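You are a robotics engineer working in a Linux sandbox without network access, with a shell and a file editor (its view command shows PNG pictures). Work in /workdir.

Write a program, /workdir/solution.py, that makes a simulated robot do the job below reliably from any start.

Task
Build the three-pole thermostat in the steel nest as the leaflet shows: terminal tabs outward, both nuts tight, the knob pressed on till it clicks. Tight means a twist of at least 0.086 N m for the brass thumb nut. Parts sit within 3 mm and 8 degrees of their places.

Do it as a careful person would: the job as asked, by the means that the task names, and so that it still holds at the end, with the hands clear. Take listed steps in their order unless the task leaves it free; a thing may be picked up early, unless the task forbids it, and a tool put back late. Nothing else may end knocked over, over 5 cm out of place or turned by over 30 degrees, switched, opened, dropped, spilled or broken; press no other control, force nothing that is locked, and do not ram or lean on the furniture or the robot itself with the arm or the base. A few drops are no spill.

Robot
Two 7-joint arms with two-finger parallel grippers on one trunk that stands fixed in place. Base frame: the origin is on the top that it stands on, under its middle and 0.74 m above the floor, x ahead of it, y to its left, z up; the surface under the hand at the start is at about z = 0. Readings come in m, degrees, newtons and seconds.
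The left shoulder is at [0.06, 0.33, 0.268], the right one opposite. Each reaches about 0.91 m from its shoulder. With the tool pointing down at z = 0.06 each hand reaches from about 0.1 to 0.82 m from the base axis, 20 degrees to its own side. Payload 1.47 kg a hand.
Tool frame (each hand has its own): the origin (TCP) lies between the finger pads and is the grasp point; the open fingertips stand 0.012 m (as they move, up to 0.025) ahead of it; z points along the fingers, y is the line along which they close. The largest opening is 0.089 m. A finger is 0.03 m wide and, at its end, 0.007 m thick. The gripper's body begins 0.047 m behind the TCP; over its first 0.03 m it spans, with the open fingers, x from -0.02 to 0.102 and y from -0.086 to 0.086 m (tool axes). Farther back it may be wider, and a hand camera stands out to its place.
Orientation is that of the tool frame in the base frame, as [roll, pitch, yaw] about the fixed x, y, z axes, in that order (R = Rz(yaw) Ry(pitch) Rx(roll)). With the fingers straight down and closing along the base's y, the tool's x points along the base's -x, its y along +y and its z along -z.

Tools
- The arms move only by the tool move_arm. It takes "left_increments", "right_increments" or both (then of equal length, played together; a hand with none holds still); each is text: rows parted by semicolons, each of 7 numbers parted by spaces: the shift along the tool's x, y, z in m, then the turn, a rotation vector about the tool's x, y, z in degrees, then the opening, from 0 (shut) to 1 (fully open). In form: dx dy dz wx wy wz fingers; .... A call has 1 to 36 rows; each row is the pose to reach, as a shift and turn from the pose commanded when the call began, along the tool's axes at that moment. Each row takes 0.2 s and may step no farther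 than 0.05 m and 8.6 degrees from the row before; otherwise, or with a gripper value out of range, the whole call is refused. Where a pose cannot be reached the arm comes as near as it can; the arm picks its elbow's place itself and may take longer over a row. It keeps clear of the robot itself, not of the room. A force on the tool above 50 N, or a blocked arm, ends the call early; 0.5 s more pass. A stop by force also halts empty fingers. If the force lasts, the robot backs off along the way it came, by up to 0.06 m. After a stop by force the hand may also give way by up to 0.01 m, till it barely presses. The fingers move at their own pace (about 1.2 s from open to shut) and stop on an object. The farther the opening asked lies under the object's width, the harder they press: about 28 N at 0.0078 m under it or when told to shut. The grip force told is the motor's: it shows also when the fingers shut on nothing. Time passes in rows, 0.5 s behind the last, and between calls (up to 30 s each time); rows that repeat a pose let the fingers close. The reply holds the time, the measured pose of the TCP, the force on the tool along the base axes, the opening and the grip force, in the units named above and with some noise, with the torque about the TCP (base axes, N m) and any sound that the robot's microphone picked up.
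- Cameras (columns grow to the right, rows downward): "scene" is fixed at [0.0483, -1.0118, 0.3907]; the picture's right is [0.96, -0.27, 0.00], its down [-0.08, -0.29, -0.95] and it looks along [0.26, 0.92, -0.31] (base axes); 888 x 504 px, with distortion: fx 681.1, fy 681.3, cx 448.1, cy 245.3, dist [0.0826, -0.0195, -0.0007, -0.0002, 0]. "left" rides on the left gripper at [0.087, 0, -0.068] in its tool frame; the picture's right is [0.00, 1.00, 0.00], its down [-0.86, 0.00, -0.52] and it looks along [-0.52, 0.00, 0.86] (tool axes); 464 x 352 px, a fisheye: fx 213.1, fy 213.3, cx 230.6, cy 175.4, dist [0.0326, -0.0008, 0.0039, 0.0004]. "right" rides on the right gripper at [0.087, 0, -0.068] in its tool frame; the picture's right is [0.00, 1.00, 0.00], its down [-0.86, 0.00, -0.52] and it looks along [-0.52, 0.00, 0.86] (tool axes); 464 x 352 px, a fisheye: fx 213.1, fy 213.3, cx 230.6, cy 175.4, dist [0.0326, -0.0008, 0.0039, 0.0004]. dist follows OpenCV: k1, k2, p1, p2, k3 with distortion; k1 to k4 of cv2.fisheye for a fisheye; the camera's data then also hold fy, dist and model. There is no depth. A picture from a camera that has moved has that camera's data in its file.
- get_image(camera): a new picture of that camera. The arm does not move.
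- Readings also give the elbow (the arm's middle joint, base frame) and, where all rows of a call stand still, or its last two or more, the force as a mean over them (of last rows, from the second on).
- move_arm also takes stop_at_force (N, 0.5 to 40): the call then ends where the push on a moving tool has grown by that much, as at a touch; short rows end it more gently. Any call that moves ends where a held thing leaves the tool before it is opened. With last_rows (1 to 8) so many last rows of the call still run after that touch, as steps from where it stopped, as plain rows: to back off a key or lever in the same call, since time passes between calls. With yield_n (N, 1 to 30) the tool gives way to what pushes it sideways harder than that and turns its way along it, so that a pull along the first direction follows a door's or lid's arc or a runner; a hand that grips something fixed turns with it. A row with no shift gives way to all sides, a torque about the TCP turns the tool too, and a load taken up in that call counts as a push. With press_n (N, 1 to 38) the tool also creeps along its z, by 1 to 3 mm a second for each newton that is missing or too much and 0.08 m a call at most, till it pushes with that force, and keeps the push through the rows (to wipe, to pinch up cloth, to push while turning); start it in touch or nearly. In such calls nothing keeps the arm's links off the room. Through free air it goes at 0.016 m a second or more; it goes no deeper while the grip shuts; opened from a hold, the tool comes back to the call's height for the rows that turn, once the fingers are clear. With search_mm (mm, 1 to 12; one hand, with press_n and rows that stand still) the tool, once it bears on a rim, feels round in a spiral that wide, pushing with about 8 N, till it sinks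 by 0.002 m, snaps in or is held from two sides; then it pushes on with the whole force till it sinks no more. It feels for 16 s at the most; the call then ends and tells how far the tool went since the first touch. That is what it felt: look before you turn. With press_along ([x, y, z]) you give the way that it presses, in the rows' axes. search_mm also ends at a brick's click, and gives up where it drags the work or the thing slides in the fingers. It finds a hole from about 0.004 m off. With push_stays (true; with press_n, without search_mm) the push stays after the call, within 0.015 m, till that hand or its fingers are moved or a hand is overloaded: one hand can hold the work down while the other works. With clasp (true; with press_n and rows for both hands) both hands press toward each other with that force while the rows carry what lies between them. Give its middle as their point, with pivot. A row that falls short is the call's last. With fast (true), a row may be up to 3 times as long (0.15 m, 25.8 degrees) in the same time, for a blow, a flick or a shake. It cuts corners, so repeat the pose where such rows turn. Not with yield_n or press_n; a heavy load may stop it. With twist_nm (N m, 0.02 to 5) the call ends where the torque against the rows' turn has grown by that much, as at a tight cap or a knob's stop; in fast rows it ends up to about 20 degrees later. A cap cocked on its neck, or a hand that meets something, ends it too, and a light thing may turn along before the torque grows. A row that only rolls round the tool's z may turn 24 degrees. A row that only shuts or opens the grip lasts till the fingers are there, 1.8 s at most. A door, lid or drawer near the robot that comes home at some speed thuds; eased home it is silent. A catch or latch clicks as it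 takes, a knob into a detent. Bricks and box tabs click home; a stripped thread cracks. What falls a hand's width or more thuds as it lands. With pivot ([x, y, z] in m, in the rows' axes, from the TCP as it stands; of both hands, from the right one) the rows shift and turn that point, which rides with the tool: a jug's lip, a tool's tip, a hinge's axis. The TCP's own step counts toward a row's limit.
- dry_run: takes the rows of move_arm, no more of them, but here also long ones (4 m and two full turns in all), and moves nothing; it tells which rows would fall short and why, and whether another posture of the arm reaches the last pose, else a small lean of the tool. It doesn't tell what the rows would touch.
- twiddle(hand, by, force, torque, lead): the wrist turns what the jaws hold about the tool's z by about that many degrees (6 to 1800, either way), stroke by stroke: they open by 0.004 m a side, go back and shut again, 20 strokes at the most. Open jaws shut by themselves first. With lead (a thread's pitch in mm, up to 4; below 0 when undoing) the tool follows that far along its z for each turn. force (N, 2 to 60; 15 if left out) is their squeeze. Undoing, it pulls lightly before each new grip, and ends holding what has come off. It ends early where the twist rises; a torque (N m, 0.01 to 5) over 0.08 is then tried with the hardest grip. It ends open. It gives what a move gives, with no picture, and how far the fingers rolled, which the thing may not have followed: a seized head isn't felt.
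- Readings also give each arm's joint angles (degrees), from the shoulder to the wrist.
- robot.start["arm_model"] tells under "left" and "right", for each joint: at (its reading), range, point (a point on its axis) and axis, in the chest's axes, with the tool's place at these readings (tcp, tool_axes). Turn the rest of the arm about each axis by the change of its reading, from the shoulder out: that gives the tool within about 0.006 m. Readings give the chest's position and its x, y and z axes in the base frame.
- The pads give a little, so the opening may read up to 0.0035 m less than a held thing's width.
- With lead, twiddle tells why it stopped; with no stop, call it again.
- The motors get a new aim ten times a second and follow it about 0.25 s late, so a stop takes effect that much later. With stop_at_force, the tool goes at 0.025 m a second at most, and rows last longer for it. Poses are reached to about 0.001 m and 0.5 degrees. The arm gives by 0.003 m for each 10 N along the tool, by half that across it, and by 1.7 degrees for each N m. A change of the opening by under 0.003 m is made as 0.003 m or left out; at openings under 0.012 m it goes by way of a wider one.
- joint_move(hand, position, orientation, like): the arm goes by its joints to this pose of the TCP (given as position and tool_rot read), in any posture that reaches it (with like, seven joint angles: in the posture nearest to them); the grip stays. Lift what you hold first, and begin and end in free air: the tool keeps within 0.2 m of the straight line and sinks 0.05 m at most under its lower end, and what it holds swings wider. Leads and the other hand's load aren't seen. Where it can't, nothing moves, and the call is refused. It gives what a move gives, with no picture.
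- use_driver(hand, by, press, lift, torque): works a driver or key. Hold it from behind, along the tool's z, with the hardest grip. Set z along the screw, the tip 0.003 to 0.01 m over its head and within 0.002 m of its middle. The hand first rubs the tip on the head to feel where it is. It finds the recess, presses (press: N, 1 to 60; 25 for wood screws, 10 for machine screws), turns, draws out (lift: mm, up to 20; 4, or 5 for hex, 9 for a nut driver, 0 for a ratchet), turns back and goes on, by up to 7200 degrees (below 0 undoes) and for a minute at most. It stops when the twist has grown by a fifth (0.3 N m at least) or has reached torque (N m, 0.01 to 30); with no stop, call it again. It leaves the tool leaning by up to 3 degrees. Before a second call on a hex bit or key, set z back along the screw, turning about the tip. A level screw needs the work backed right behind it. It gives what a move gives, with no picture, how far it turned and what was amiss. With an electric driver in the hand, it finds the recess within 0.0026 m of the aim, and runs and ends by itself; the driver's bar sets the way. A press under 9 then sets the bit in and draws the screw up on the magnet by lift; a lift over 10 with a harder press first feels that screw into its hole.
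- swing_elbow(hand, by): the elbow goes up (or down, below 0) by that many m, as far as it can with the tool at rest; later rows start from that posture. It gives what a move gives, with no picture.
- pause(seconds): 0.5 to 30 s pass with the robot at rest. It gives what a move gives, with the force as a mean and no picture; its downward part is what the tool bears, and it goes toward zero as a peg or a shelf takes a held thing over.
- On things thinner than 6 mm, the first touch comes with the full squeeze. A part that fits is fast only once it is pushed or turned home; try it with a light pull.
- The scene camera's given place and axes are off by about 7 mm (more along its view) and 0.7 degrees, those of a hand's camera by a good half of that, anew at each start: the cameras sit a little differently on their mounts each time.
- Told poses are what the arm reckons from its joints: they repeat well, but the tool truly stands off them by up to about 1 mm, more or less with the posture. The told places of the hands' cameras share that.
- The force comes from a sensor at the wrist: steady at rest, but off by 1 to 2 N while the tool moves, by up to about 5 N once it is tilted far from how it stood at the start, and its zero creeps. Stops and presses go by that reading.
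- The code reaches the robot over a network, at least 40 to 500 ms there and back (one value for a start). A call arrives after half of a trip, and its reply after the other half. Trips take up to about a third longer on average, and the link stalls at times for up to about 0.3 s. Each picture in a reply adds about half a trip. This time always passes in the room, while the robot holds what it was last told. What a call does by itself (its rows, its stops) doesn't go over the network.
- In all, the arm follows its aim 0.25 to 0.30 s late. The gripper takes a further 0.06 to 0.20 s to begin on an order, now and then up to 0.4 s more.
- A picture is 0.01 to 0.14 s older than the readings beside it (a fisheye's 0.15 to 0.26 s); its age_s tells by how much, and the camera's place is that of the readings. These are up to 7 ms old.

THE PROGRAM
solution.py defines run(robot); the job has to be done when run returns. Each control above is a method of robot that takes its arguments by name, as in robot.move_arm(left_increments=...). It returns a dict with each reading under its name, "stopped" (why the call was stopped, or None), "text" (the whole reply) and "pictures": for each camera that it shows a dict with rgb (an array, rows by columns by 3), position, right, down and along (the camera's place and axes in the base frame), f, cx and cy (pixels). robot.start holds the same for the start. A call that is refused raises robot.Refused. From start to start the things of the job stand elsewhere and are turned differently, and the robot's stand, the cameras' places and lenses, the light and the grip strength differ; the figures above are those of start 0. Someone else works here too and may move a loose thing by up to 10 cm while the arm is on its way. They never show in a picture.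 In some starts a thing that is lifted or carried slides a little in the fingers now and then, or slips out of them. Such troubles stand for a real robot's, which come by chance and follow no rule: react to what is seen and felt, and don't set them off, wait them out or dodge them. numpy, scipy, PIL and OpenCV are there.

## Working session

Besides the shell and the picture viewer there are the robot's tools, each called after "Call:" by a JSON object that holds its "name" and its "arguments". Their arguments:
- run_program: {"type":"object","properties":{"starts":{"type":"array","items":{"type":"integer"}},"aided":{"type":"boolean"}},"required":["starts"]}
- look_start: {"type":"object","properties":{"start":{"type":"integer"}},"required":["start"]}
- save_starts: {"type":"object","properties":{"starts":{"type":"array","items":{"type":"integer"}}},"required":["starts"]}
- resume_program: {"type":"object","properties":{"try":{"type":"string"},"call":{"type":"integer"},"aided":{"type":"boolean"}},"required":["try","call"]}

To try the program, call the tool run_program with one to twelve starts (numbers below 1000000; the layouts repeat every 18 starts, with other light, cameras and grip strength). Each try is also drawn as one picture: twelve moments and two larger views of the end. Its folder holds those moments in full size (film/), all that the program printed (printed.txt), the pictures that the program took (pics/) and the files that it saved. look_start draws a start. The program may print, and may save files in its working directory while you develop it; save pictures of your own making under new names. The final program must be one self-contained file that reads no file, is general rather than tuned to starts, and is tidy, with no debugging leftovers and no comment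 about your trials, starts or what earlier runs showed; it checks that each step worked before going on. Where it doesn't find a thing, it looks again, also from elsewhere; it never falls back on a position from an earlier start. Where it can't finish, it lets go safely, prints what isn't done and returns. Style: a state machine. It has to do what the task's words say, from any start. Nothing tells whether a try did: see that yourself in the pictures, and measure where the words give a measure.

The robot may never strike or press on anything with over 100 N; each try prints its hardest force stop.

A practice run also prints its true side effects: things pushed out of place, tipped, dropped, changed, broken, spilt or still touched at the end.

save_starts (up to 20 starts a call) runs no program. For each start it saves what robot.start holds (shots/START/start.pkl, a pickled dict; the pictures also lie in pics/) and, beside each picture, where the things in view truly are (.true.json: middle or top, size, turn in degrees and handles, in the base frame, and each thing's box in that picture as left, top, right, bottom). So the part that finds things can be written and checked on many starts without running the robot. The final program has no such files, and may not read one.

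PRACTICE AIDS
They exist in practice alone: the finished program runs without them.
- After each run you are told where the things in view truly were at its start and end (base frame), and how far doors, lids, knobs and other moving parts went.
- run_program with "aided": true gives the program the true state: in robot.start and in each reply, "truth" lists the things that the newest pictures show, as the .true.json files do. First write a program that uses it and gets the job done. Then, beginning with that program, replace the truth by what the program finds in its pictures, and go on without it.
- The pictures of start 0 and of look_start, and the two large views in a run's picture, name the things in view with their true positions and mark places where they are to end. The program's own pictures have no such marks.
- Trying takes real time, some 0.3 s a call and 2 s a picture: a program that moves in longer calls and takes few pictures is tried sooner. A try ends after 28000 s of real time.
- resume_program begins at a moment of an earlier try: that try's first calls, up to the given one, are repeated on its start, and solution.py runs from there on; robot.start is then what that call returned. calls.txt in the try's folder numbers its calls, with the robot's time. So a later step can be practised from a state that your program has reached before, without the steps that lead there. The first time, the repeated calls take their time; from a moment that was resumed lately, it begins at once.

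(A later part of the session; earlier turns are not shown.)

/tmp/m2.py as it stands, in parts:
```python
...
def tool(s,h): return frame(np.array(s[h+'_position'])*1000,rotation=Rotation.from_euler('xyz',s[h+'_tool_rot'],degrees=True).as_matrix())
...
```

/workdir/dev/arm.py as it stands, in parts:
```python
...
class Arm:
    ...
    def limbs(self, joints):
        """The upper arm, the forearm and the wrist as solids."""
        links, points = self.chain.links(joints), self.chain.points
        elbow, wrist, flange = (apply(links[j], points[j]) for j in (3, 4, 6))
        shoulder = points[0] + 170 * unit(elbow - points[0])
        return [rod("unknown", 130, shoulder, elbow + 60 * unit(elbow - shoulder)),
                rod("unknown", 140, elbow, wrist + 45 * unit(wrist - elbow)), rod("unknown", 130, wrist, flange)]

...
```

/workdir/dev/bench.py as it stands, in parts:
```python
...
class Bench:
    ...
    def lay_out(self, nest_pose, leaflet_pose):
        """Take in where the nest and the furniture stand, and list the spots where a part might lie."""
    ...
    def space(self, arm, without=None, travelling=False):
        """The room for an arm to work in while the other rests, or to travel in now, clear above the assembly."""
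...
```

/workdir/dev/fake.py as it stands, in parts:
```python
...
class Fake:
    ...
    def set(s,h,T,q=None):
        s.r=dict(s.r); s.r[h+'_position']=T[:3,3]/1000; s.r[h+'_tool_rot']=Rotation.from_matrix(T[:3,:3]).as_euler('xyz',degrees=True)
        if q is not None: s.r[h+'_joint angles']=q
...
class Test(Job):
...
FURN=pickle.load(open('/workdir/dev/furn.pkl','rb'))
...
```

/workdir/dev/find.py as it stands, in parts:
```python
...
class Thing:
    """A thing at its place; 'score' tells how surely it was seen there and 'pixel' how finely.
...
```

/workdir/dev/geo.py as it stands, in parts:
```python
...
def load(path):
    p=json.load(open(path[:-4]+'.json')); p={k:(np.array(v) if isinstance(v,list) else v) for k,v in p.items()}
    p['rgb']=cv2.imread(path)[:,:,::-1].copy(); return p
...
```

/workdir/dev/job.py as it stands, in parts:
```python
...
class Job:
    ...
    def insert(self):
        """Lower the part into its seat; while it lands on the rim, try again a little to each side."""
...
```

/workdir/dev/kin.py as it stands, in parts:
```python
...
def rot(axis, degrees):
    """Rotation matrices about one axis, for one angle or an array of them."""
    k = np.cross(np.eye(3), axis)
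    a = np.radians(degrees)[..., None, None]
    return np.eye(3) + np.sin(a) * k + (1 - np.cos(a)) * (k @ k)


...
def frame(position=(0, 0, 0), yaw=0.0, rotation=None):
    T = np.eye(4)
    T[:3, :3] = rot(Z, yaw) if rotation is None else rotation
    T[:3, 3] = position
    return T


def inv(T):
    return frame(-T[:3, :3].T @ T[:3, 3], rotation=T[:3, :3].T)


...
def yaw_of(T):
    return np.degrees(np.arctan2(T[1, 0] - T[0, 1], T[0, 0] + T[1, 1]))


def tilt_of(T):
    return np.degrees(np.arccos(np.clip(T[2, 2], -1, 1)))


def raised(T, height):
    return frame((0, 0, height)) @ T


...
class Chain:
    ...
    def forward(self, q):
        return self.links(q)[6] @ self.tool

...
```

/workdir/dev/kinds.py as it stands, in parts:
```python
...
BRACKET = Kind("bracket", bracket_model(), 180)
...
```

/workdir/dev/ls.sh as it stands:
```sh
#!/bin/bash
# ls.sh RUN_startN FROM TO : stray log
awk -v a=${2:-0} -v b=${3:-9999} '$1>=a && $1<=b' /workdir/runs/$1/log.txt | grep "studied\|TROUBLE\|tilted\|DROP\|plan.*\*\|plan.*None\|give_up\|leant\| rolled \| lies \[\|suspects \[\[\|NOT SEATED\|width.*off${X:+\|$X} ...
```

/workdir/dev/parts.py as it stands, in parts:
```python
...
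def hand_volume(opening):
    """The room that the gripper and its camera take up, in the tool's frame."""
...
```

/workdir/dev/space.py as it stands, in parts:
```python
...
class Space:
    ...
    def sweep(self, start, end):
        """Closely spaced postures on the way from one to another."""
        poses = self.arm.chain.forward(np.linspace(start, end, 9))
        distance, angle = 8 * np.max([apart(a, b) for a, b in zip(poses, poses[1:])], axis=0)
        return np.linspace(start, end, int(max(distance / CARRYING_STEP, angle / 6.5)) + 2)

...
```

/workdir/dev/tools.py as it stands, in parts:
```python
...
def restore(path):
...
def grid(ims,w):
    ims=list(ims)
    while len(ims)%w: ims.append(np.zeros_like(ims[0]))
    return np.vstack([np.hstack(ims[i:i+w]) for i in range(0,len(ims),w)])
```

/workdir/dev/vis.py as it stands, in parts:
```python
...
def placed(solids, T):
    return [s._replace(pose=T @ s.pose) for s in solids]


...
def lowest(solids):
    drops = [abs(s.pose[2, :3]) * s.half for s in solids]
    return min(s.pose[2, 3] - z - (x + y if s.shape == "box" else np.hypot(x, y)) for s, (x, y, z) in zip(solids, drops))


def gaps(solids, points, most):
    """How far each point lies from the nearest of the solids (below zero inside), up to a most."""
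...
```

```bash
cd /workdir/runs/027_start4; ls | grep -v state.pkl; ls film; sed -n '640,662p' calls.txt | cut -c1-220; cat ../../dev/tools.py; cat ../../dev/devlog.py
```

```text
001_calibrate.pkl
002_calibrate.pkl
003_calibrate.pkl
004_calibrate.pkl
005_calibrate.pkl
006_calibrate.pkl
007_calibrate.pkl
008_calibrate.pkl
009_approach.pkl
010_align.pkl
011_check.pkl
012_approach.pkl
013_recover.pkl
014_approach.pkl
015_align.pkl
016_check.pkl
017_approach.pkl
018_align.pkl
019_check.pkl
020_approach.pkl
021_align.pkl
022_check.pkl
023_approach.pkl
024_recover.pkl
025_approach.pkl
026_align.pkl
027_check.pkl
028_approach.pkl
029_align.pkl
030_check.pkl
031_approach.pkl
032_inspect.pkl
033_inspect.pkl
034_inspect.pkl
035_approach.pkl
036_approach.pkl
037_inspect.pkl
038_inspect.pkl
039_inspect.pkl
040_approach.pkl
041_align.pkl
042_check.pkl
043_approach.pkl
044_inspect.pkl
045_inspect.pkl
046_inspect.pkl
047_approach.pkl
048_recover.pkl
049_approach.pkl
050_inspect.pkl
051_inspect.pkl
052_inspect.pkl
053_approach.pkl
054_align.pkl
055_check.pkl
056_approach.pkl
057_inspect.pkl
058_inspect.pkl
059_inspect.pkl
060_approach.pkl
061_align.pkl
062_check.pkl
063_search.pkl
064_inspect.pkl
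065_inspect.pkl
066_inspect.pkl
067_approach.pkl
068_approach.pkl
069_inspect.pkl
070_inspect.pkl
071_inspect.pkl
072_approach.pkl
073_recover.pkl
074_search.pkl
075_inspect.pkl
076_recover.pkl
077_search.pkl
078_search.pkl
079_search.pkl
080_search.pkl
081_search.pkl
082_inspect.pkl
083_inspect.pkl
084_inspect.pkl
085_search.pkl
086_search.pkl
087_search.pkl
088_inspect.pkl
089_inspect.pkl
090_inspect.pkl
091_approach.pkl
092_inspect.pkl
093_inspect.pkl
094_inspect.pkl
095_approach.pkl
096_inspect.pkl
097_inspect.pkl
098_inspect.pkl
099_approach.pkl
100_approach.pkl
101_inspect.pkl
102_inspect.pkl
103_inspect.pkl
104_approach.pkl
105_align.pkl
106_check.pkl
107_approach.pkl
108_align.pkl
109_align.pkl
110_check.pkl
111_approach.pkl
112_align.pkl
113_check.pkl
114_approach.pkl
115_approach.pkl
116_recover.pkl
117_search.pkl
118_inspect.pkl
119_inspect.pkl
120_inspect.pkl
121_inspect.pkl
122_inspect.pkl
123_inspect.pkl
124_search.pkl
125_inspect.pkl
126_inspect.pkl
127_inspect.pkl
128_search.pkl
129_search.pkl
130_search.pkl
131_search.pkl
132_search.pkl
133_search.pkl
134_search.pkl
135_search.pkl
136_search.pkl
137_search.pkl
138_search.pkl
139_search.pkl
140_search.pkl
141_search.pkl
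142_search.pkl
143_search.pkl
144_search.pkl
145_search.pkl
146_search.pkl
147_search.pkl
148_search.pkl
149_search.pkl
150_search.pkl
151_search.pkl
152_search.pkl
153_search.pkl
154_search.pkl
155_search.pkl
156_search.pkl
157_search.pkl
158_search.pkl
159_inspect.pkl
160_inspect.pkl
161_inspect.pkl
162_search.pkl
163_search.pkl
164_search.pkl
calls.txt
film
film.png
log.txt
pics
printed.txt
solution.py
00_0s.png
01_51s.png
02_105s.png
03_194s.png
04_305s.png
05_470s.png
06_694s.png
07_863s.png
08_1067s.png
09_1398s.png
10_1725s.png
11_2036s.png
640 1495.9 s move_arm
641 1497.3 s move_arm
642 1497.5 s get_image
643 1499.7 s move_arm
644 1503.7 s move_arm
645 1504.2 s get_image
646 1510.1 s move_arm
647 1512.9 s move_arm
648 1513.4 s get_image
649 1515.4 s move_arm
650 1517.1 s move_arm
651 1521.5 s move_arm
652 1523.3 s move_arm
653 1525.5 s move_arm
654 1530.7 s move_arm
655 1532.8 s move_arm
656 1534.7 s move_arm
657 1536.1 s move_arm
658 1538.7 s move_arm
659 1538.9 s get_image
660 1543.3 s move_arm
661 1545.8 s joint_move
662 1546.0 s get_image
from kinds import *
import pickle, json, glob, time
np.set_printoptions(precision=2,suppress=True,linewidth=190)
KINDS={k.name:k for k in TRAYS+PARTS}
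OFF=dict(terminal=(0,5,0),capsule=(0,-2.5,0))
def poses(things):
    out=[]
    for t in things:
        k=t['name'].split()[-1]
        if k in KINDS: out.append((k,frame((t['centre'][0]*1000,t['centre'][1]*1000,t['foot_top_z'][0]*1000),t['yaw'])@frame(OFF.get(k,(0,0,0)))))
    return out
def layout(n):
    seen={}
    for c in ('scene','left','right'):
        for t in json.load(open(f'/workdir/shots/{n%18}/pics/000_{c}.true.json'))['things']: seen[(t['name'],tuple(t['centre']))]=t
    return poses(seen.values())
def campose(p):
    u,_,vt=np.linalg.svd(np.array([p["right"],p["down"],p["along"]],float).T)
    return frame(np.array(p["position"],float)*1000,rotation=u@vt)
def start_view(n,h):
    s=pickle.load(open(f'/workdir/shots/{n}/start.pkl','rb'))
    T=frame(np.array(s[h+'_position'])*1000,rotation=Rotation.from_euler('xyz',s[h+'_tool_rot'],degrees=True).as_matrix())
    return View(s['pictures'][h],T,inv(T)@campose(s['pictures'][h]),finger_model(88.9)+knuckle_model(88.9))
def restore(path):
    d=pickle.load(open(path,'rb')); v=View.__new__(View); v.__dict__.update(d)
    v.rgb=(cv2.imdecode(v.rgb,1) if v.rgb.ndim<3 else v.rgb).astype(np.float32)
    v.hand=[Solid(*s) for s in d.get('hand',d.get('fingers'))]
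    K=dict(KINDS,nest=NEST)
    for k in ('load','assembly','loose'):
        if k in d: setattr(v,k,[Thing(K[n],*r) for n,*r in d[k]])
    for k in ('furniture','other'):
        if k in d: setattr(v,k,[Solid(*s) for s in d[k]])
    return v
def overlay(v,solids,others=(),n=480):
    E=visible_edges(v,solids,others); s,wt=measure(v,E,2)
    px,_=v.project(surface(solids,5))
    lo=px.min(0)-10; hi=px.max(0)+10; zoom=n/max(hi-lo); lo=(lo+hi)/2-n/zoom/2; px,_=v.project(E.point)
    im=cv2.warpAffine(v.rgb,np.array([[1/zoom,0,lo[0]],[0,1/zoom,lo[1]]]),(n,n),flags=cv2.INTER_CUBIC|cv2.WARP_INVERSE_MAP)
    im=(255*(im.clip(0,255)/255)**0.7).astype(np.uint8)
    for i,a in enumerate((px-lo)*zoom if len(s) else []):
        cv2.circle(im,(int(a[0]*16),int(a[1]*16)),16,(0,255,255) if abs(s[i])<1 and wt[i]>0.1 else (255,0,0),-1,cv2.LINE_AA,4)
    return np.ascontiguousarray(im[::-1,::-1,::-1])
def grid(ims,w):
    ims=list(ims)
    while len(ims)%w: ims.append(np.zeros_like(ims[0]))
    return np.vstack([np.hstack(ims[i:i+w]) for i in range(0,len(ims),w)])
from kin import *
import pickle, time, builtins
import cv2
np.set_printoptions(precision=2,suppress=True,linewidth=220,legacy='1.25')
DEV=dict(count=0,calls=0,time=0.0,file=None,t0=time.time(),state='',job=None,save=True)
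def log(*a):
    if DEV['file'] is None: return
    print('%4d %6.1f'%(DEV['calls'],DEV['time']),*['%.2f'%x if isinstance(x,float) else x for x in a],file=DEV['file'],flush=True)
def guard():
    if DEV['file'] is not None and (time.time()-DEV['t0']>DEV.get('most',2700) or time.process_time()-DEV.get('cpu',0)>120): raise RuntimeError('practice time guard')
def log_call(link,control,args):
    guard()
    r=link.latest; DEV['calls']+=1; DEV['time']=r['time']
    DEV['cpu']=time.process_time()
    h=args.get('hand') or ('left' if 'left_increments' in args else 'right')
    extra=[l[:150] if DEV['calls']>60 else l for l in r['text'].split('\n') if l and not l.startswith(('left_','right_','chest','time','truth','left joints','right joints','stops so far','hardest press'))]
    opt={k:v for k,v in args.items() if not k.endswith('increments') and k not in('hand','position','orientation','like')}
    if control=='move_arm' and DEV.get('q') is not None and DEV['q'][0]==h and abs(np.array(r[h+'_joint angles'])-DEV['q'][1]).max()>25: log('      q',np.round(r[h+'_joint angles']))
    DEV['q']=h,np.array(r[h+'_joint angles'])
    if extra or opt: log('      ~',control,opt,'z %.1f'%(r[h+'_position'][2]*1000),'F',r[h+'_wrist_force'],'w %.1f'%(r[h+'_gripper_width']*1000),extra)
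def pack(things): return [(t.kind.name,t.pose,t.score,t.pixel,t.fallen) for t in things]
def keep(view,arm,truth):
    DEV['count']+=1; DEV['calls']+=1
    if DEV['file'] is None or not DEV['save']: return
    b=DEV['job'].bench
    d=dict(view.__dict__); d['rgb']=cv2.imencode('.png',view.rgb.astype(np.uint8))[1]; d['hand']=[tuple(s) for s in view.hand]
    d.update(truth=truth,arm=arm.name,width=arm.width,load=pack([arm.load] if arm.load else []),assembly=pack(b.assembly),loose=pack(b.loose),
             furniture=[tuple(s) for s in b.furniture],other=[tuple(s) for s in b.other(arm).solids(b.other(arm).joints)])
    name='%03d_%s'%(DEV['count'],DEV['state']); pickle.dump(d,open(name+'.pkl','wb')); log('      picture',name,'wall %.0f cpu %.0f'%(time.time()-DEV['t0'],time.process_time()))
    odd=[(t['name'].split()[-1][:4],np.round(np.array(t['centre'])*1000).astype(int).tolist(),t['tilt']) for t in truth or [] if t.get('tilt',0)>4 and t['name'].split()[-1] not in('leaflet',)]
    if odd and odd!=DEV.get('odd'): log('true tilted',odd)
    DEV['odd']=odd or DEV.get('odd')
    for t in truth or []:
        k=t['name'].split()[-1]; old=DEV.setdefault('first',{})
        if arm.load and k==arm.load.kind.name:
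            P=view.tool@arm.load.pose; c=apply(P,(arm.load.kind.cloud.max(0)+arm.load.kind.cloud.min(0))/2); d=np.array(t['centre'])*1000-c
            if np.linalg.norm(d)<15: log('true load off',d@view.tool[:3,:3],'yaw',wrap(t['yaw']-yaw_of(P),arm.load.kind.period or 1e-6),'h',1000*(t['foot_top_z'][1]-t['foot_top_z'][0]))
def show(things): return ' '.join('%s(%.0f,%.0f,%.0f|%.2f)'%(t.kind.name[:4]+'*'*int(t.fallen),*t.place[:2],yaw_of(t.pose),t.score) for t in things)
```

```bash
cd /workdir/dev; cat parts.py; cat > /tmp/v1.py <<'E'
import sys; sys.path.insert(0,'/workdir/dev')
from tools import *
ims=[]
for n in ('113_check','114_approach','115_approach','116_recover'):
    v=restore(f'/workdir/runs/027_start4/{n}.pkl'); print(n,[(t['name'].split()[-1],np.round(np.array(t['centre'])*1000).tolist(),t.get('tilt')) for t in v.truth if t['name'].split()[-1] in('capsule','bracket','yoke')], v.tool[:3,3], yaw_of(v.tool))
    ims.append(np.ascontiguousarray(v.rgb.astype(np.uint8)[::-1,::-1,::-1]))
cv2.imwrite('/tmp/a.png',grid(ims,2))
E
OMP_NUM_THREADS=1 python /tmp/v1.py; awk '$1>=642 && $1<=659' /workdir/runs/027_start4/log.txt | grep " q \["
```

```text
from vis import *
from itertools import product

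SIDES = (1, -1)
NEST_TOP, BODY_TOP, POCKET_FLOOR, PILLAR_TOP, STUD_TOP = 12.0, 15.0, 8.0, 62.0, 72.0
PITCH, PILLAR_X, TRAY_FLOOR = 19.0, 35.0, 4.0


def hole(diameter, z, x=0.0):
    return disc("hole", diameter, (z, z + 0.02), x)


def nest_model():
    solids = [box("steel", span(128), span(89.1), (10, 12), 0.9), box("unknown", span(127.9), span(89), (0, 11))]
    for x, y in product(SIDES, SIDES):
        solids += [box("black", (27.5 * x, 47.5 * x), (27.4 * y, 33.5 * y), (12, 19.1), 1.45),
                   box("black", (41.4 * x, 47.5 * x), (13.5 * y, 33.5 * y), (12, 19.1), 1.45),
                   disc("black", 7, (12, 13), 57 * x, 37 * y)]
    return solids


def tray_model(material, length, width):
    x, y = length / 2, width / 2
    return [box(material, span(length - 2), span(width - 2), (0, TRAY_FLOOR)),
            *(box(material, span(length), (s * y, s * (y - 8)), (0, 14), 1.9) for s in SIDES),
            *(box(material, (s * x, s * (x - 8)), span(width), (0, 14), 1.9) for s in SIDES)]


def body_model():
    solids = [box("ceramic", span(82), span(54), (14.9, 15)), box("unknown", span(81.9), span(53.9), (0, 14.9))]
    for x in (-PITCH, 0, PITCH):
        solids += [box("hole", span(10.6, x), span(10.6, PITCH * y), (15, 15.02)) for y in SIDES]
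        solids += [box("hole", span(12.6, x), span(14.6), (15, 15.02))]
    for x in (-PILLAR_X, PILLAR_X):
        solids += [disc("steel", 8.5, (15, 60.8), x), disc("steel", 5, (60.8, STUD_TOP), x, fillet=0.8)]
    return solids


def terminal_model():
    return [box("brass", span(9.4), span(9.4), (0, 17.8), 1.2), box("brass", span(6.1), (-14.9, -4), (7.8, 8.6)),
            disc("silver", 4.4, (17.5, 18.2))]


def bridge_model():
    return [box("brown", span(12), span(14), (0, 30.8), 1.3), box("copper", span(7.9), span(45.8), (19.5, 20.5)),
            *(disc("silver", 4.6, (20.5, 21), y=PITCH * y) for y in SIDES)]


def yoke_model():
    return [box("steel", span(86), span(24), (0, 8.8), 0.3), hole(17, 8.8), *(hole(9.8, 8.8, 35 * x) for x in SIDES)]


def capsule_model():
    return [disc("steel", 32.1, (4, 13.3), fillet=0.5), disc("brass", 8, (13.3, 16.3), fillet=0.5),
            disc("unknown", 15, (0, 4)), ring("copper", 93.8, 2.6, (0, 0, 7.2)),
            rod("copper", 4.6, (-25.3, 50.6, 8), (25, 50.6, 8), 0.5), rod("copper", 1.8, (0.7, 16, 6), (3, 45, 6))]


def bracket_model():
    return [box("steel", span(86), span(39.6), (6, 8), 0.3), disc("brass", 12.8, (8, 14)),
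            disc("brass", 6.1, (14, 31.5), fillet=0.5), *(hole(5.9, 8, 35 * x) for x in SIDES),
            *(box("unknown", span(85.8), (18 * y, 19.7 * y), (0, 6)) for y in SIDES)]


def nut_model():
    return [disc("brass", 15.3, (0, 9.8), fillet=0.3), hole(5.7, 9.8)]


def knob_model():
    return [disc("black", 40.3, (0, 2.5), fillet=0.3), disc("black", 28.2, (2.5, 18.3), fillet=1.4),
            disc("steel", 20.1, (17.5, 19))]


def fingertip(opening):
    """How far the fingertips stand ahead of the TCP."""
    return np.sqrt(55 ** 2 - (opening / 2 - 9) ** 2) - 30.04


def finger_model(opening):
    end, solids = fingertip(opening) - 2.0, []
    for s in SIDES:
        y = opening / 2
        solids += [box("finger", span(28.2), (s * y, s * (y + 3)), (end - 37, end + 0.76), 0.2),
                   box("finger", span(33), (s * (y + 1.54), s * (y + 7.14)), (end - 38, end), 0.5),
                   box("finger", span(17.6), (s * (y + 4), s * (y + 14)), (end - 40, end - 9.6), 0.5)]
    return solids


def knuckle_model(opening):
    inner, end = opening / 2 - (5 if opening > 60 else 0), fingertip(opening) - 33
    return [box("unknown", (-40, 38), span(150), (-150, -47)),
            *(box("unknown", span(34), (s * inner, s * (opening / 2 + 45)), (-60, end)) for s in SIDES)]


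def hand_volume(opening):
    """The room that the gripper and its camera take up, in the tool's frame."""
    end, y, reach = fingertip(opening) - 1, opening / 2, max(opening / 2 + 42, 58)
    layers = ((16.5, 7.2, 0), (8.8, 14, 8.6), (12, 24, 22), (17.5, reach - y, 33))
    fingers = [box("finger", span(2 * x), (s * y, s * (y + thick)), (-48, end - back))
               for x, thick, back in layers for s in SIDES]
    return fingers + [box("finger", span(40), span(2 * reach), (-77, -47)), box("finger", (20, 104), span(36), (-125, -47)),
                      box("finger", span(80), span(124), (-150, -77)), disc("finger", 96, (-250, -150))]


def mast_model():
    """The camera mast between the arms."""
    return [disc("unknown", 96, (0, 50)), box("unknown", (-110, 58), span(64), (60, 115)),
            rod("unknown", 46, (0, 0, 100), (-130, 0, 800))]


def column_model(x, y, z):
    """The column under a shoulder."""
    return [disc("unknown", 130, (0, 12), x, y), disc("unknown", 108, (12, 170), x, y),
            disc("unknown", 160, (170, z + 60), x, y)]


def leaflet_model():
    """The leaning leaflet and its foot; the origin is the middle of its lower edge."""
    sheet = placed([box("paper", span(420), (0, 300), (-4, 0))], frame(rotation=rot(X, 55.0)))
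    return sheet + [box("unknown", span(420), (3, 190), (0, 4)), box("unknown", span(200), (150, 175), (0, 230))]


def board_model():
    """The board behind the leaflet, in the nest's frame."""
    return [box("unknown", span(1400), (430, 445), (0, 440))]
113_check [('yoke', [380.0, -199.0, 55.0], 0), ('capsule', [382.0, -199.0, 64.0], 0), ('bracket', [233.0, -218.0, 16.0], 0)] [ 379.2 -198.1  109.4] -112.8197306917396
114_approach [('yoke', [380.0, -199.0, 55.0], 0), ('capsule', [382.0, -199.0, 64.0], 0), ('bracket', [233.0, -218.0, 16.0], 0)] [ 231.7 -216.9   76.9] 156.33006744718548
115_approach [('yoke', [380.0, -199.0, 55.0], 0), ('capsule', [382.0, -199.0, 64.0], 0), ('bracket', [233.0, -218.0, 16.0], 0)] [ 232.7 -217.7   78. ] -76.39999999909884
116_recover [('yoke', [380.0, -199.0, 56.0], 0), ('capsule', [251.0, -83.0, 8.0], 176), ('bracket', [200.0, -155.0, 11.0], 127)] [ 371.6 -196.6  149.6] -48.604504164067244
 644 1503.7       q [ 37. -44.  -5. 180.  -5.  44. -67.]
 646 1510.1       q [ 16. -67.  28. 178.  28.  66.  46.]
 647 1512.9       q [ 12. -48.  31. 178.  30.  49.  90.]
 651 1521.5       q [ 66. -33. -54. 179. -52.  34. 141.]
 654 1530.7       q [101. -76. -56. 152. -52.  86.  29.]
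 655 1532.8       q [107. -78. -71. 145. -66.  90. -11.]
```

View /tmp/a.png

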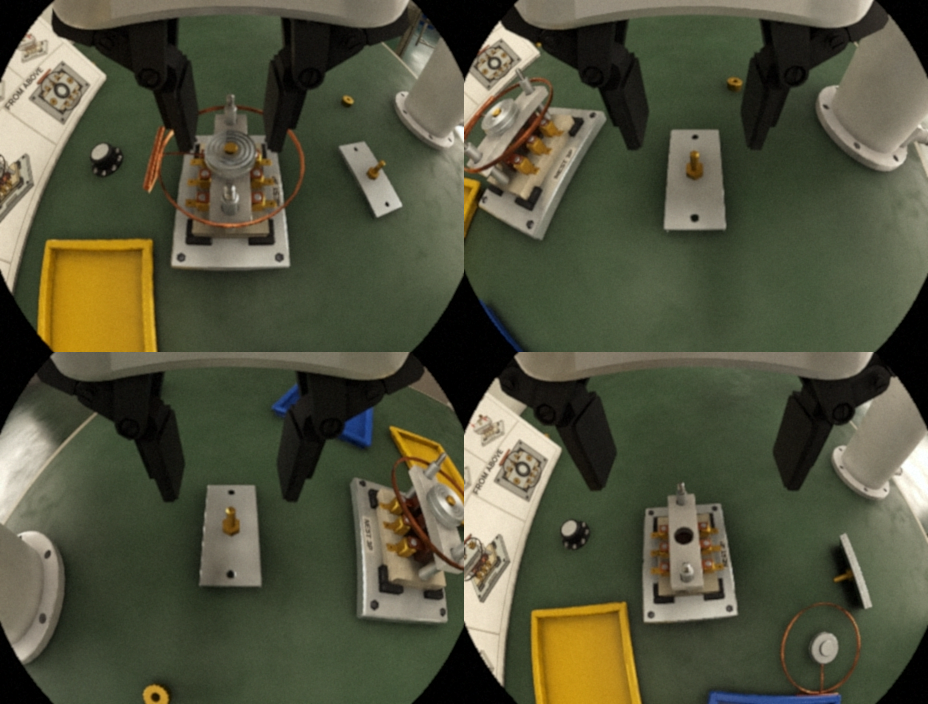

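```bash
cd /workdir/dev; cat kin.py; cat fake.py; grep -v "^ *$" /workdir/runs/027_start4/printed.txt | tail -12 | cut -c1-250
```

```text
import numpy as np
from scipy.spatial.transform import Rotation

X, Y, Z = np.eye(3)


def unit(v):
    return v / (np.linalg.norm(v, axis=-1, keepdims=True) + 1e-12)


def dot(a, b):
    return np.sum(a * b, axis=-1)


def wrap(degrees, period=360.0):
    return (degrees + period / 2) % period - period / 2


def rot(axis, degrees):
    """Rotation matrices about one axis, for one angle or an array of them."""
    k = np.cross(np.eye(3), axis)
    a = np.radians(degrees)[..., None, None]
    return np.eye(3) + np.sin(a) * k + (1 - np.cos(a)) * (k @ k)


def angle_about(axis, start, end):
    return np.degrees(np.arctan2(dot(np.cross(start, end), axis), dot(start, end)))


def frame(position=(0, 0, 0), yaw=0.0, rotation=None):
    T = np.eye(4)
    T[:3, :3] = rot(Z, yaw) if rotation is None else rotation
    T[:3, 3] = position
    return T


def inv(T):
    return frame(-T[:3, :3].T @ T[:3, 3], rotation=T[:3, :3].T)


def apply(T, points):
    return np.asarray(points, float) @ T[:3, :3].T + T[:3, 3]


def from_twist(v):
    return frame(v[:3], rotation=Rotation.from_rotvec(v[3:], degrees=True).as_matrix())


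def to_twist(T):
    return np.r_[T[:3, 3], Rotation.from_matrix(T[:3, :3]).as_rotvec(degrees=True)]


def yaw_of(T):
    return np.degrees(np.arctan2(T[1, 0] - T[0, 1], T[0, 0] + T[1, 1]))


def tilt_of(T):
    return np.degrees(np.arccos(np.clip(T[2, 2], -1, 1)))


def raised(T, height):
    return frame((0, 0, height)) @ T


def drawn_back(tool, distance):
    """The tool's pose moved upward in the plane of its pads."""
    return frame(distance * unit(Z - tool[2, 1] * tool[:3, 1])) @ tool


def pointing_down(position, yaw, lean=0.0):
    """Tool pose with the camera on the side 'yaw'; a lean swings the fingertips to that side."""
    return frame(position, rotation=rot(Z, yaw) @ rot(X, 180.0) @ rot(Y, lean))


class Chain:
    """Forward and inverse kinematics of one arm."""

    def __init__(self, model, chest):
        self.limits = np.array(model["range"], float)
        self.axes = np.array(model["axis"], float)
        self.points = np.array(model["point"], float) * 1000 + chest
        self.tool = frame(np.array(model["tcp"]) * 1000 + chest, rotation=np.array(model["tool_axes"]).T)
        links = self.links(-np.array(model["at"], float))
        self.axes = np.round([T[:3, :3] @ a for T, a in zip(links, self.axes)])
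        self.points = np.array([apply(T, p) for T, p in zip(links, self.points)])
        self.tool = links[6] @ self.tool
        self.tool[:3, :3] = np.round(self.tool[:3, :3])
        self.shoulder = self.points[0]

    def links(self, q):
        """The motion of each link for joint angles q (one set or many)."""
        q = np.asarray(q, float)
        T, result = np.eye(4), []
        for j in range(7):
            step = np.zeros(q.shape[:-1] + (4, 4))
            step[..., :3, :3] = rot(self.axes[j], q[..., j])
            step[..., :3, 3] = self.points[j] - step[..., :3, :3] @ self.points[j]
            step[..., 3, 3] = 1
            T = T @ step
            result.append(T)
        return result

    def forward(self, q):
        return self.links(q)[6] @ self.tool

    def postures(self, T, rolls):
        """All joint sets that reach T with the last joint at one of the given angles."""
        a, S, E, W, F = self.axes, self.shoulder, self.points[3], self.points[4], self.points[6]
        G = T @ inv(self.tool)
        back = rot(a[6], -rolls)
        R6 = G[:3, :3] @ back
        reach = apply(G, F + back @ (W - F)) - S
        u, v = S - E, W - E
        cos_bend = (u @ u + v @ v - dot(reach, reach)) / (2 * np.linalg.norm(u) * np.linalg.norm(v))
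        bend = np.degrees(np.arccos(np.clip(cos_bend, -1, 1)))
        folded = angle_about(a[3], u, v)
        q4 = np.sign(angle_about(a[3], u, rot(a[3], 90.0) @ v)) * bend - folded
        q4 = wrap(q4 - 90) + 90
        R4 = rot(a[3], q4)
        e1 = unit(R4 @ v - u)
        e3 = np.cross(e1, a[3])
        forearm, pitch_axis, g1 = R4 @ a[4], R6 @ a[5], unit(reach)
        across = pitch_axis - dot(pitch_axis, g1)[:, None] * g1
        cos_swivel = -dot(forearm, e1) * dot(g1, pitch_axis) / (dot(forearm, e3) * np.linalg.norm(across, axis=1) + 1e-9)
        valid = (abs(cos_bend) < 1) & (abs(cos_swivel) < 1)
        sin_swivel = np.sqrt(np.clip(1 - cos_swivel ** 2, 0, 1))
        found = []
        for side in (1, -1):
            g3 = cos_swivel[:, None] * unit(across) + side * sin_swivel[:, None] * np.cross(g1, unit(across))
            Rs = np.stack([g1, np.cross(g3, g1), g3], -1) @ np.stack([e1, np.cross(e3, e1), e3], -2)
            M = np.swapaxes(Rs @ R4, 1, 2) @ R6
            q5 = angle_about(a[4], a[5], M @ a[5])
            q6 = -angle_about(a[5], a[4], a[4] @ M)
            for flip in (1, -1):
                q1 = np.degrees(np.arctan2(flip * Rs[:, 1, 2], flip * Rs[:, 0, 2])) * a[0, 2]
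                q2 = flip * np.degrees(np.arccos(np.clip(Rs[:, 2, 2], -1, 1))) * a[1, 1]
                q3 = np.degrees(np.arctan2(flip * Rs[:, 2, 1], -flip * Rs[:, 2, 0])) * a[2, 2]
                found.append(np.stack([q1, q2, q3, q4, q5, q6, rolls], -1)[valid])
        q = np.concatenate(found)
        return q[np.all((q > self.limits[:, 0] + 3) & (q < self.limits[:, 1] - 3), axis=1)]
import sys; sys.path.insert(0,'/workdir/dev')
from tools import *
import job as J, bench as B
from job import *
class Fake:
    class Refused(Exception): pass
    def __init__(s,n):
        s.start=pickle.load(open(f'/workdir/shots/{n}/start.pkl','rb')); s.r=dict(s.start); s.r['text']=''; s.r['stopped']=None
        s.ch={h:Chain(s.start['arm_model'][h],np.array(s.start['chest position'])*1000) for h in('left','right')}; s.t=0
    def T(s,h): return frame(np.array(s.r[h+'_position'])*1000,rotation=Rotation.from_euler('xyz',s.r[h+'_tool_rot'],degrees=True).as_matrix())
    def set(s,h,T,q=None):
        s.r=dict(s.r); s.r[h+'_position']=T[:3,3]/1000; s.r[h+'_tool_rot']=Rotation.from_matrix(T[:3,:3]).as_euler('xyz',degrees=True)
        if q is not None: s.r[h+'_joint angles']=q
    def move_arm(s,**k):
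        h='left' if 'left_increments' in k else 'right'; rows=np.array([r.split() for r in k[h+'_increments'].split(';')],float); T0=s.T(h); last=np.zeros(6)
        q=np.array(s.r[h+'_joint angles']); P=frame()
        for r in rows:
            D=from_twist(r[:6]*(1000,1000,1000,1,1,1)); d,a=apart(P,D); P=D
            if d>50 or a>8.6: raise s.Refused('step %.1f %.1f'%(d,a))
            if d+a>1e-3:
                Q=s.ch[h].postures(T0@D,np.arange(-170,171.,2))
                if len(Q): q=Q[np.argmin(np.linalg.norm(Q-q,axis=1)+0.3*posture_cost(Q))]
                else: print('   unreachable row',h,(T0@D)[:3,3].round())
        s.set(h,T0@D,q); s.t+=0.2*len(rows)+0.7; s.r['time']=s.t
        s.r[h+'_gripper_width']=max(rows[-1,6]*0.0889,s.width/1000 if rows[-1,6]==0 else 0); return s.r
    def joint_move(s,hand,position,orientation,like):
        s.set(hand,s.ch[hand].forward(np.array(like)),np.array(like)); s.swings+=1; return s.r
class Test(Job):
    def orient(s):
        s.bench.lay_out(*FURN[s.n]); s.bench.loose=[Thing(KINDS[k],P) for k,P in layout(s.n)]; s.bench.seen_from[:]=100
        s.bench.take_in=lambda arm,view,e=None: e
        for a in s.arms: a.look=lambda: None
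        return s.calibrate
    def calibrate(s):
        for a in sorted(s.arms,key=lambda arm: np.linalg.norm(arm.pose[:3, 3] - s.bench.nest.place)):
            s.bring(a,s.bench.over_nest(a,250),88.9); s.bring(a,s.bench.over_nest(a,50),88.9)
        s.uncalibrated=[]; return s.choose
    def search(s): s.notes.append('NOPLAN '+s.step.name); s.todo[0]=s.step; s.seat=s.bench.fitted(s.step.base)[0].pose@s.step.seat; s.bench.loose=[t for t in s.bench.loose if t is not next((t for t in s.bench.loose if t.kind is s.step.kind),None)]; return s.check
    def grasp(s):
        s.link.robot.width=s.plan.grip.width; p=s.plan
        s.notes.append('%s%s%d%s'%(s.step.name[:2],p.arm.name[0].upper(),p.cost,'' if p.turn is not None else '*shift(%d,%d)'%tuple(p.goal[:2,3])))
        return super().grasp()
    def locate_load(s,*a,**k): pass
    def align(s): s.seat=s.plan.goal; s.arm.go(s.seat@s.plan.hold); s.arm.grip(s.plan.grip.width+s.step.release); s.arm.load=None; s.arm.go(raised(s.arm.aim,20)); return s.check
    def check(s):
        s.bench.assembly.append(Thing(s.step.kind,s.seat)); s.todo.pop(0); s.tries.clear(); return s.choose
FURN=pickle.load(open('/workdir/dev/furn.pkl','rb'))
if __name__=='__main__':
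    verbose='-v' in sys.argv; DEV['save']=False
    for n in [int(a) for a in sys.argv[1:] if a!='-v']:
        t=time.time(); r=Fake(n); r.swings=0; r.width=0; j=Test(r); j.n=n; j.notes=[]; DEV['job']=j; DEV['file']=sys.stdout if verbose else None
        j.run(j.orient); print(n,'t%.0f cpu%.0f sw%d'%(r.t,time.time()-t,r.swings),*j.notes,flush=True)
carry: let go on purpose
carry: let go on purpose
carry: let go on purpose
carry: let go on purpose
inspect: no free way for the left hand
carry: no free way for the right hand
carry: no free way for the right hand
carry: no free way for the right hand
carry: no free way for the right hand
carry: stopped in row 8 (right hand): the held thing left the tool; the commanded pose is now the measured one
Not done: bracket, nut 1, nut 2, knob
```

```bash
cd /workdir/dev; cat > /tmp/v2.py <<'E'
import sys; sys.path.insert(0,'/workdir/dev')
from tools import *
from fake import *
v=restore('/workdir/runs/027_start4/115_approach.pkl')
r=Fake(4); j=Test(r); b=j.bench; arm=j.arms[1]
b.lay_out(*FURN[4]); b.assembly=v.assembly; b.loose=[t for t in v.loose if t.kind is not BRACKET]
br=[t for t in v.loose if t.kind is BRACKET][0]
hold=inv(br.pose)@raised(v.tool,-(v.tool[2,3]-25.8)); arm.load=Thing(BRACKET,inv(hold))
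arm.aim=raised(v.tool,25.8-v.tool[2,3]); r.set('right',arm.aim,np.array([66,-33,-54,179,-52,34,141.])); j.link.latest=r.r; r.r['right_gripper_width']=0.040
sp=b.space(arm,travelling=True)
hand=hand_volume(40)+arm.load.solids
for yw in (0,):
    goal=raised(frame((380.47,-200.54,67.77),-89.85)@hold,22)
    route,post=sp.route(goal,hand); print([T[:3,3].round() for T in route],np.round(post))
    cap=b.assembly[-1].cloud
    for q in sp.sweep(*post[:2]):
        T=arm.chain.forward(q); print(T[:3,3].round(),'yaw %.0f tilt %.0f'%(yaw_of(T@frame(rotation=rot(X,180.))),180-tilt_of(T)),'low %.0f'%lowest(placed(hand,T)),'gap %.0f'%gaps(placed(hand,T),cap,60).min(),'load gap %.0f'%gaps(placed(arm.load.solids,T),cap,60).min())
for q in ([66,-33,-54,179,-52,34,141.],[101,-76,-56,152,-52,86,29.],[107,-78,-71,145,-66,90,-11.]):
    q=np.array(q);L=arm.limbs(q); print(arm.chain.forward(q)[:3,3].round(),[round(lowest([l])) for l in L],gaps(L,cap,200).min())
E
OMP_NUM_THREADS=1 python /tmp/v2.py; grep "^ 65[3-5]" /workdir/runs/027_start4/log.txt | cut -c1-300
```

```text
[array([ 233., -218.,   78.]), array([ 380., -200.,  126.])] [[ -28. -103.   74.  172.   76.  105.   56.]
 [  23.  -15.   -1.  151.   -0.   44.  -68.]]
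[ 233. -218.   78.] yaw -76 tilt 0 low 52 gap 44 load gap 60
[ 229. -209.   84.] yaw -70 tilt 0 low 58 gap 49 load gap 60
[ 225. -201.   91.] yaw -64 tilt 1 low 65 gap 57 load gap 60
[ 222. -194.   99.] yaw -57 tilt 1 low 72 gap 60 load gap 60
[ 220. -188.  106.] yaw -51 tilt 2 low 79 gap 60 load gap 60
[ 218. -182.  114.] yaw -45 tilt 2 low 87 gap 60 load gap 60
[ 217. -177.  122.] yaw -39 tilt 2 low 95 gap 60 load gap 60
[ 216. -173.  130.] yaw -33 tilt 3 low 102 gap 60 load gap 60
[ 216. -170.  138.] yaw -27 tilt 3 low 110 gap 60 load gap 60
[ 217. -167.  146.] yaw -21 tilt 4 low 117 gap 60 load gap 60
[ 219. -165.  153.] yaw -15 tilt 4 low 125 gap 60 load gap 60
[ 222. -163.  160.] yaw -9 tilt 4 low 132 gap 60 load gap 60
[ 225. -162.  166.] yaw -3 tilt 5 low 138 gap 60 load gap 60
[ 230. -162.  172.] yaw 2 tilt 5 low 144 gap 60 load gap 60
[ 235. -161.  177.] yaw 8 tilt 5 low 149 gap 60 load gap 60
[ 241. -162.  182.] yaw 13 tilt 6 low 154 gap 60 load gap 60
[ 248. -162.  185.] yaw 19 tilt 6 low 157 gap 60 load gap 60
[ 255. -163.  188.] yaw 24 tilt 6 low 159 gap 60 load gap 60
[ 263. -164.  189.] yaw 29 tilt 6 low 160 gap 60 load gap 60
[ 272. -166.  190.] yaw 34 tilt 6 low 160 gap 60 load gap 60
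[ 281. -168.  189.] yaw 39 tilt 6 low 159 gap 60 load gap 60
[ 290. -170.  187.] yaw 45 tilt 6 low 157 gap 60 load gap 60
[ 300. -172.  185.] yaw 50 tilt 6 low 154 gap 60 load gap 60
[ 310. -175.  181.] yaw 55 tilt 6 low 151 gap 60 load gap 60
[ 320. -177.  176.] yaw 60 tilt 5 low 146 gap 60 load gap 60
[ 330. -181.  170.] yaw 65 tilt 5 low 140 gap 60 load gap 60
[ 341. -184.  163.] yaw 70 tilt 4 low 134 gap 60 load gap 60
[ 351. -187.  155.] yaw 75 tilt 3 low 126 gap 56 load gap 56
[ 361. -191.  146.] yaw 80 tilt 2 low 118 gap 47 load gap 47
[ 371. -196.  136.] yaw 85 tilt 1 low 109 gap 38 load gap 38
[ 380. -200.  126.] yaw 90 tilt 0 low 100 gap 31 load gap 31
[ 230. -222.   24.] [387, 191, 134] 119.57101128306299
[ 302. -171.  191.] [263, 298, 294] 200.0
[ 367. -198.  134.] [250, 276, 243] 177.55613969314814
 654 1530.7       q [101. -76. -56. 152. -52.  86.  29.]
 655 1532.8       q [107. -78. -71. 145. -66.  90. -11.]
 655 1532.8       ~ move_arm {} z 135.9 F [0.4, -0.2, -0.4] w 6.8 ['stopped in row 8 (right hand): the held thing left the tool; the commanded pose is now the measured one']
 655 1532.8 TROUBLE stopped in row 8 (right hand): the held thing left the tool; the commanded pose is now the measured one
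 655 1532.8 == recover bracket
```

```bash
cd /workdir/runs; for d in 0*; do f=$d/log.txt; [ -f $f ] || continue; n=$(grep -c "== carry" $f); grep -B12 "TROUBLE.*\(left the tool\|left the fingers\)" $f | grep "== \(carry\|align\|insert\|set_down\|tighten\)\|TROUBLE" | awk -v d=$d '/==/{s=$4" "$5" "$6} /TROUBLE.*left the/{print d, $1, s}'; done | tail -40; echo; ls | cut -d_ -f1 | uniq -c | tr '\n' ' '
```

```text
017_start1 90 carry terminal 3
017_start4 118 carry terminal 5
018_start1 62 carry terminal 1
018_start3 299 carry nut 1
018_start5 374 insert nut 1
018_start5 415 carry nut 1
018_start8 327 carry nut 2
018_start9 151 carry terminal 5
024_start14 329 carry yoke 
024_start18 363 carry bracket 
024_start22 272 carry yoke 
025_start1 264 
026_start1 701 carry capsule 
027_start1 213 carry terminal 4
027_start1 598 carry bridge 3
027_start1 716 carry bridge 3
027_start4 655 carry bracket 

      1 003       1 004       1 005       1 006       1 007       1 008       1 009       1 010       1 011       1 012       1 013       1 014       1 015       1 016       4 017       8 018       1 019       6 020       1 021       2 022       2 023      12 024       6 025       4 026       4 027 
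```

```bash
cd /workdir/runs; for x in "024_start14 329" "024_start18 363" "024_start22 272" "026_start1 701" "018_start3 299" "018_start8 327"; do set -- $x; echo "--- $1"; awk -v a=$(($2-5)) -v b=$(($2+12)) '$1>=a && $1<=b' $1/log.txt | grep -v "picture\| q \[\|register\|== \(choose\|approach\|align\|check\|go_on\)" | cut -c1-210 | head -12; done; grep -h "slid\|slip" 024_*/printed.txt | head
```

```text
--- 024_start14
 326  692.4       ~ move_arm {'stop_at_force': 9} z 26.8 F [0.0, 0.0, -0.2] w 38.4 []
 327  694.4 width 24.10 tool off [ 0.41  0.02  0.08  0.   -0.1   0.24]
 327  694.4 == carry yoke
 327  694.4 route right [ 255. -484.   79.] [281. -49. 127.] [ 52. -13.   0. 149.  -0.  44. -38.]
 329  700.3       ~ move_arm {} z 101.8 F [0.0, 0.1, -0.1] w 0.0 ['stopped in row 15 (right hand): the held thing left the tool; the commanded pose is now the measured one']
 329  700.3 TROUBLE stopped in row 15 (right hand): the held thing left the tool; the commanded pose is now the measured one
 329  700.3 == recover yoke
 333  706.2 blue(247,137,90|0.94) yell(397,176,91|0.86) brac(385,-45,162|0.97) yoke(346,-365,22|0.96) nut(338,-219,0|0.96) nut(360,-288,-0|0.93) knob(465,-458,0|0.85) caps(168,-192,52|0.76)
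 333  706.2 plan right yoke(346,-365,22|0.96) (24, 2, 0.0, 0.0) 38 cost 39.85 0 [281.25 -49.64  51.06   0.04  -0.05 -90.2 ]
 333  706.2 route right [ 352. -337.  150.] [ 346. -365.   75.] [ -7. -19.  -1. 165.  -0.  34. -29.]
 335  709.3 shown yoke(346,-365,22|0.97) (1.0, 0.93, 200)
 335  709.3 == grasp yoke
--- 024_start18
 360  717.4       ~ move_arm {'stop_at_force': 9} z 25.9 F [0.9, -0.3, -0.3] w 53.9 []
 361  719.3 width 39.90 tool off [-0.49  0.12  0.15  0.1  -0.1   0.02]
 361  719.3 == carry bracket
 361  719.3 route right [ 331. -487.  126.] [ 330. -150.  126.] [ 34. -19.  -1. 155.  -0.  45. 124.]
 363  724.2       ~ move_arm {} z 125.4 F [0.3, -0.5, -0.9] w 11.9 ['heard: thud', 'stopped in row 9 (right hand): the held thing left the tool; the commanded pose is now the measured one']
 363  724.2 TROUBLE stopped in row 9 (right hand): the held thing left the tool; the commanded pose is now the measured one
 363  724.2 == recover bracket
 367  729.7 blue(208,26,77|0.91) yell(426,24,118|0.94) nut(335,-254,-0|0.95) brac(369,-393,38|0.93) knob(414,-230,0|0.79)
 367  729.7 plan right brac(369,-393,38|0.93) (40, 2, 0.0, 0.0) 54 cost 34.38 0 [ 330.32 -150.15   67.98    0.01   -0.02  -90.  ]
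 367  729.7 route right [ 375. -374.  150.] [ 369. -393.   77.] [-11. -13.  -1. 159.  -0.  34. 131.]
 369  732.4 shown brac(369,-392,39|0.80) (0.91, 0.63, 147)
 369  732.4 == grasp bracket
--- 024_start22
 267  503.4 shown yoke(466,-432,24|0.98) (1.0, 0.96, 217)
 267  503.4 == grasp yoke
 270  508.5       ~ move_arm {'stop_at_force': 9} z 26.7 F [0.1, -0.8, 0.8] w 37.7 []
 271  510.3 width 24.00 tool off [-0.23 -0.17  0.08  0.    0.1  -0.19]
 271  510.3 == carry yoke
 271  510.3 route right [ 466. -432.  127.] [ 381. -200.  123.] [ 22. -14.   0. 151.  -0.  43. -68.]
 272  512.0       ~ move_arm {} z 97.6 F [0.0, -1.1, 0.5] w 0.0 ['stopped in row 6 (right hand): the held thing left the tool; the commanded pose is now the measured one']
 272  512.0 TROUBLE stopped in row 6 (right hand): the held thing left the tool; the commanded pose is now the measured one
 272  512.0 == recover yoke
 276  517.5 nut(221,-340,0|0.94) brac(236,-218,104|0.99) blue(327,30,74|0.87) yell(489,-67,97|0.84) yoke(466,-431,20|0.98) caps(408,-314,103|0.89) knob(517,-240,-0|0.91) nut(657,-473,-0|0.83)
 276  517.5 plan right yoke(466,-431,20|0.98) (24, 2, 0.0, 0.0) 38 cost 18.68 0 [ 381.14 -200.13   50.93    0.03   -0.05  -89.97]
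 276  517.5 route right [ 466. -432.  150.] [ 466. -431.   75.] [-10.   5.  -4. 139.   1.  36. -34.]
--- 026_start1
 696 1762.3 shown caps(158,-84,-38|0.87) (0.93, 0.77, 374)
 696 1762.3 == grasp capsule
 699 1768.4       ~ move_arm {'stop_at_force': 9} z 33.2 F [-0.9, 0.5, 0.6] w 46.5 []
 700 1770.4 width 32.30 tool off [ 0.02 -0.39 -0.51  0.2  -0.    0.02]
 700 1770.4 == carry capsule
 700 1770.4 route left [158. -84. 134.] [329. -49. 133.] [ 54.   6.   0. 126.  -0.  48. -35.]
 701 1772.2       ~ move_arm {} z 97.3 F [-1.1, 0.5, 0.0] w 0.0 ['stopped in row 5 (left hand): the held thing left the tool; the commanded pose is now the measured one']
 701 1772.2 TROUBLE stopped in row 5 (left hand): the held thing left the tool; the commanded pose is now the measured one
 701 1772.2 == recover capsule
 705 1778.0 blue(217,158,106|0.97) knob(345,18,0|0.00) yell(394,114,102|0.90) knob(353,-135,-0|0.76) brac(380,-229,155|0.98) nut(265,-116,-0|0.95) caps(159,-81,-43|0.91) nut(183,-261,0|0.97)
 705 1778.0 plan left caps(159,-81,-43|0.91) (32.4, 8.5, 0.0, 0.0) 46.40 cost 11.43 0 [329.24 -49.34  56.13   0.01  -0.   -89.68]
 705 1778.0 route left [158. -84. 150.] [159. -81.  74.] [ 78.   6.  -2. 138.   0.  36.  33.]
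--- 018_start3
 295  599.1       ~ move_arm {'stop_at_force': 9} z 27.1 F [0.0, -0.7, -0.3] w 29.5 []
 296  600.9 width 16.00 tool off [-0.33  0.04  0.35 -0.    0.1   0.1 ]
 297  600.9 true load off [-1.64  0.28 -0.09] yaw 0.00 h 10.00
 297  600.9 held [-0.8   0.05  0.02  0.01 -0.03  0.  ] 0.89 56
 297  600.9 == carry nut 1
 297  600.9 route right [136.  69.  79.] [366. -31. 162.] [ 38.  -3.   6. 132.   0.  51.  44.]
 299  605.8       ~ move_arm {} z 121.6 F [-0.3, -0.7, -0.3] w 0.0 ['heard: thud', 'stopped in row 10 (right hand): the held thing left the tool; the commanded pose is now the measured one']
 299  605.8 TROUBLE stopped in row 10 (right hand): the held thing left the tool; the commanded pose is now the measured one
 299  605.8 == recover nut 1
 303  611.0 blue(595,40,170|0.89) yell(561,-150,30|0.88) knob(158,239,0|0.80) nut(240,49,-0|0.93)
 303  611.0 plan right nut(240,49,-0|0.93) (16, 2.5, 0.0, 0.0) 30 cost 26.70 -15.00 [365.77 -31.19  75.96   0.01   0.04 165.01]
 303  611.0 route right [265.  37. 150.] [240.  49.  76.] [ 62.   5.   3. 139.  -0.  36.  50.]
--- 018_start8
 322  972.6       ~ twiddle {'by': 1800, 'lead': 0.8, 'torque': 0.14} z 106.6 F [-0.5, -0.4, -0.8] w 24.0 ['fingers rolled: 1110.0', 'strokes: 7']
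 322  972.6 height 2.65
 323  997.6       ~ twiddle {'by': 1800, 'lead': 0.8, 'torque': 0.14} z 106.2 F [-0.6, -0.5, -0.7] w 24.0 ['fingers rolled: 148.0', 'strokes: 3', 'stopped: the twist at the wrist rose to the torque asked for']
 323  997.6 height 2.25
 323  997.6 TROUBLE the nut does not come tight
 323  997.6 == recover nut 2
 323  997.6 == carry nut 2
 323  997.6 route right [330. -66. 162.] [329. -65. 162.] [ 43. -13.   2. 142.   1.  51. -46.]
 327 1008.8 TROUBLE the nut has left the fingers
 327 1008.8 == recover nut 2
 331 1013.8 blue(246,143,90|0.87) yell(457,69,80|0.90) knob(387,-304,-0|0.87)
 331 1013.8 == search nut 2
```

```bash
cd /workdir/runs; grep -n -B7 -A3 "TROUBLE no free way" 027_start4/log.txt | grep -v "picture\| q \[\|register\|== \(choose\|align\|check\|go_on\)" | cut -d: -f2- | cut -c1-230 | head -60
```

```text
588- 437  982.7 suspects [[73.0, -201.0, -1.0]]
590- 437  982.7 blue(327,32,74|0.87) yell(488,-67,97|0.90) yoke(467,-434,24|0.92) caps(406,-317,104|0.74) knob(517,-242,0|0.73) brac(234,-219,104|0.98) nut(219,-342,-0|0.99)
591- 437  982.7 == inspect bridge 3
592- 437  982.7 route left [ 141. -119.  168.] [  94. -166.  117.] [ 84.   6.   0. 135.  28.  25. 120.]
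 439  988.3 TROUBLE no free way for the left hand
596- 439  988.3 == recover bridge 3
--
701- 495 1137.7 lies [-0.01 -0.48 -0.    0.   -0.    0.34] 0.76 38
702- 495 1137.7 == grasp bridge 3
 9} z 28.5 F [-0.3, -0.3, -1.4] w 40.1 []
704- 499 1145.1 width 30.90 tool off [ 0.65 -0.43 -0.18 -0.15 -0.1   0.04]
705- 499 1145.1 == carry bridge 3
 499 1145.1 TROUBLE no free way for the right hand
707- 499 1145.1 == recover bridge 3
708- 500 1149.8 == carry bridge 3
 500 1149.8 TROUBLE no free way for the right hand
710- 500 1149.8 == recover bridge 3
711- 501 1154.2 == carry bridge 3
 501 1154.2 TROUBLE no free way for the right hand
713- 501 1154.2 == recover bridge 3
714- 502 1158.8 == carry bridge 3
 502 1158.8 TROUBLE no free way for the right hand
716- 502 1158.8 == recover bridge 3
717- 503 1163.1 == set_down bridge 3
 6} z 45.0 F [-0.1, -0.5, -1.5] w 30.9 []
```

```bash
cd /workdir/dev; W=170 ./ls.sh 027_start2 835 1400 | head -50
```

```text
836 width 16.00 tool off [ 0.08 -0.71 0.05 -0.1 0. -0.1 ]
838 DROPPING nut 1 [ 492.84 -178.13 124.65]
840 TROUBLE let go on purpose
851 width 16.00 tool off [-0.01 -0.22 -0.15 -0. 0.1 0.1 ]
855 true tilted [('nut', [381, -134, 101], 180)]
867 rolled 3640.00 height 1.01
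868 rolled 310.00 height 6.51
871 true tilted [('nut', [380, -134, 100], 179)]
873 true tilted [('nut', [378, -134, 103], 180)]
875 true tilted [('nut', [379, -135, 103], 180)]
885 true tilted [('nut', [379, -135, 103], 179)]
889 true tilted [('nut', [378, -135, 103], 179)]
891 true tilted [('nut', [379, -135, 103], 179)]
896 == give_up nut 1
```

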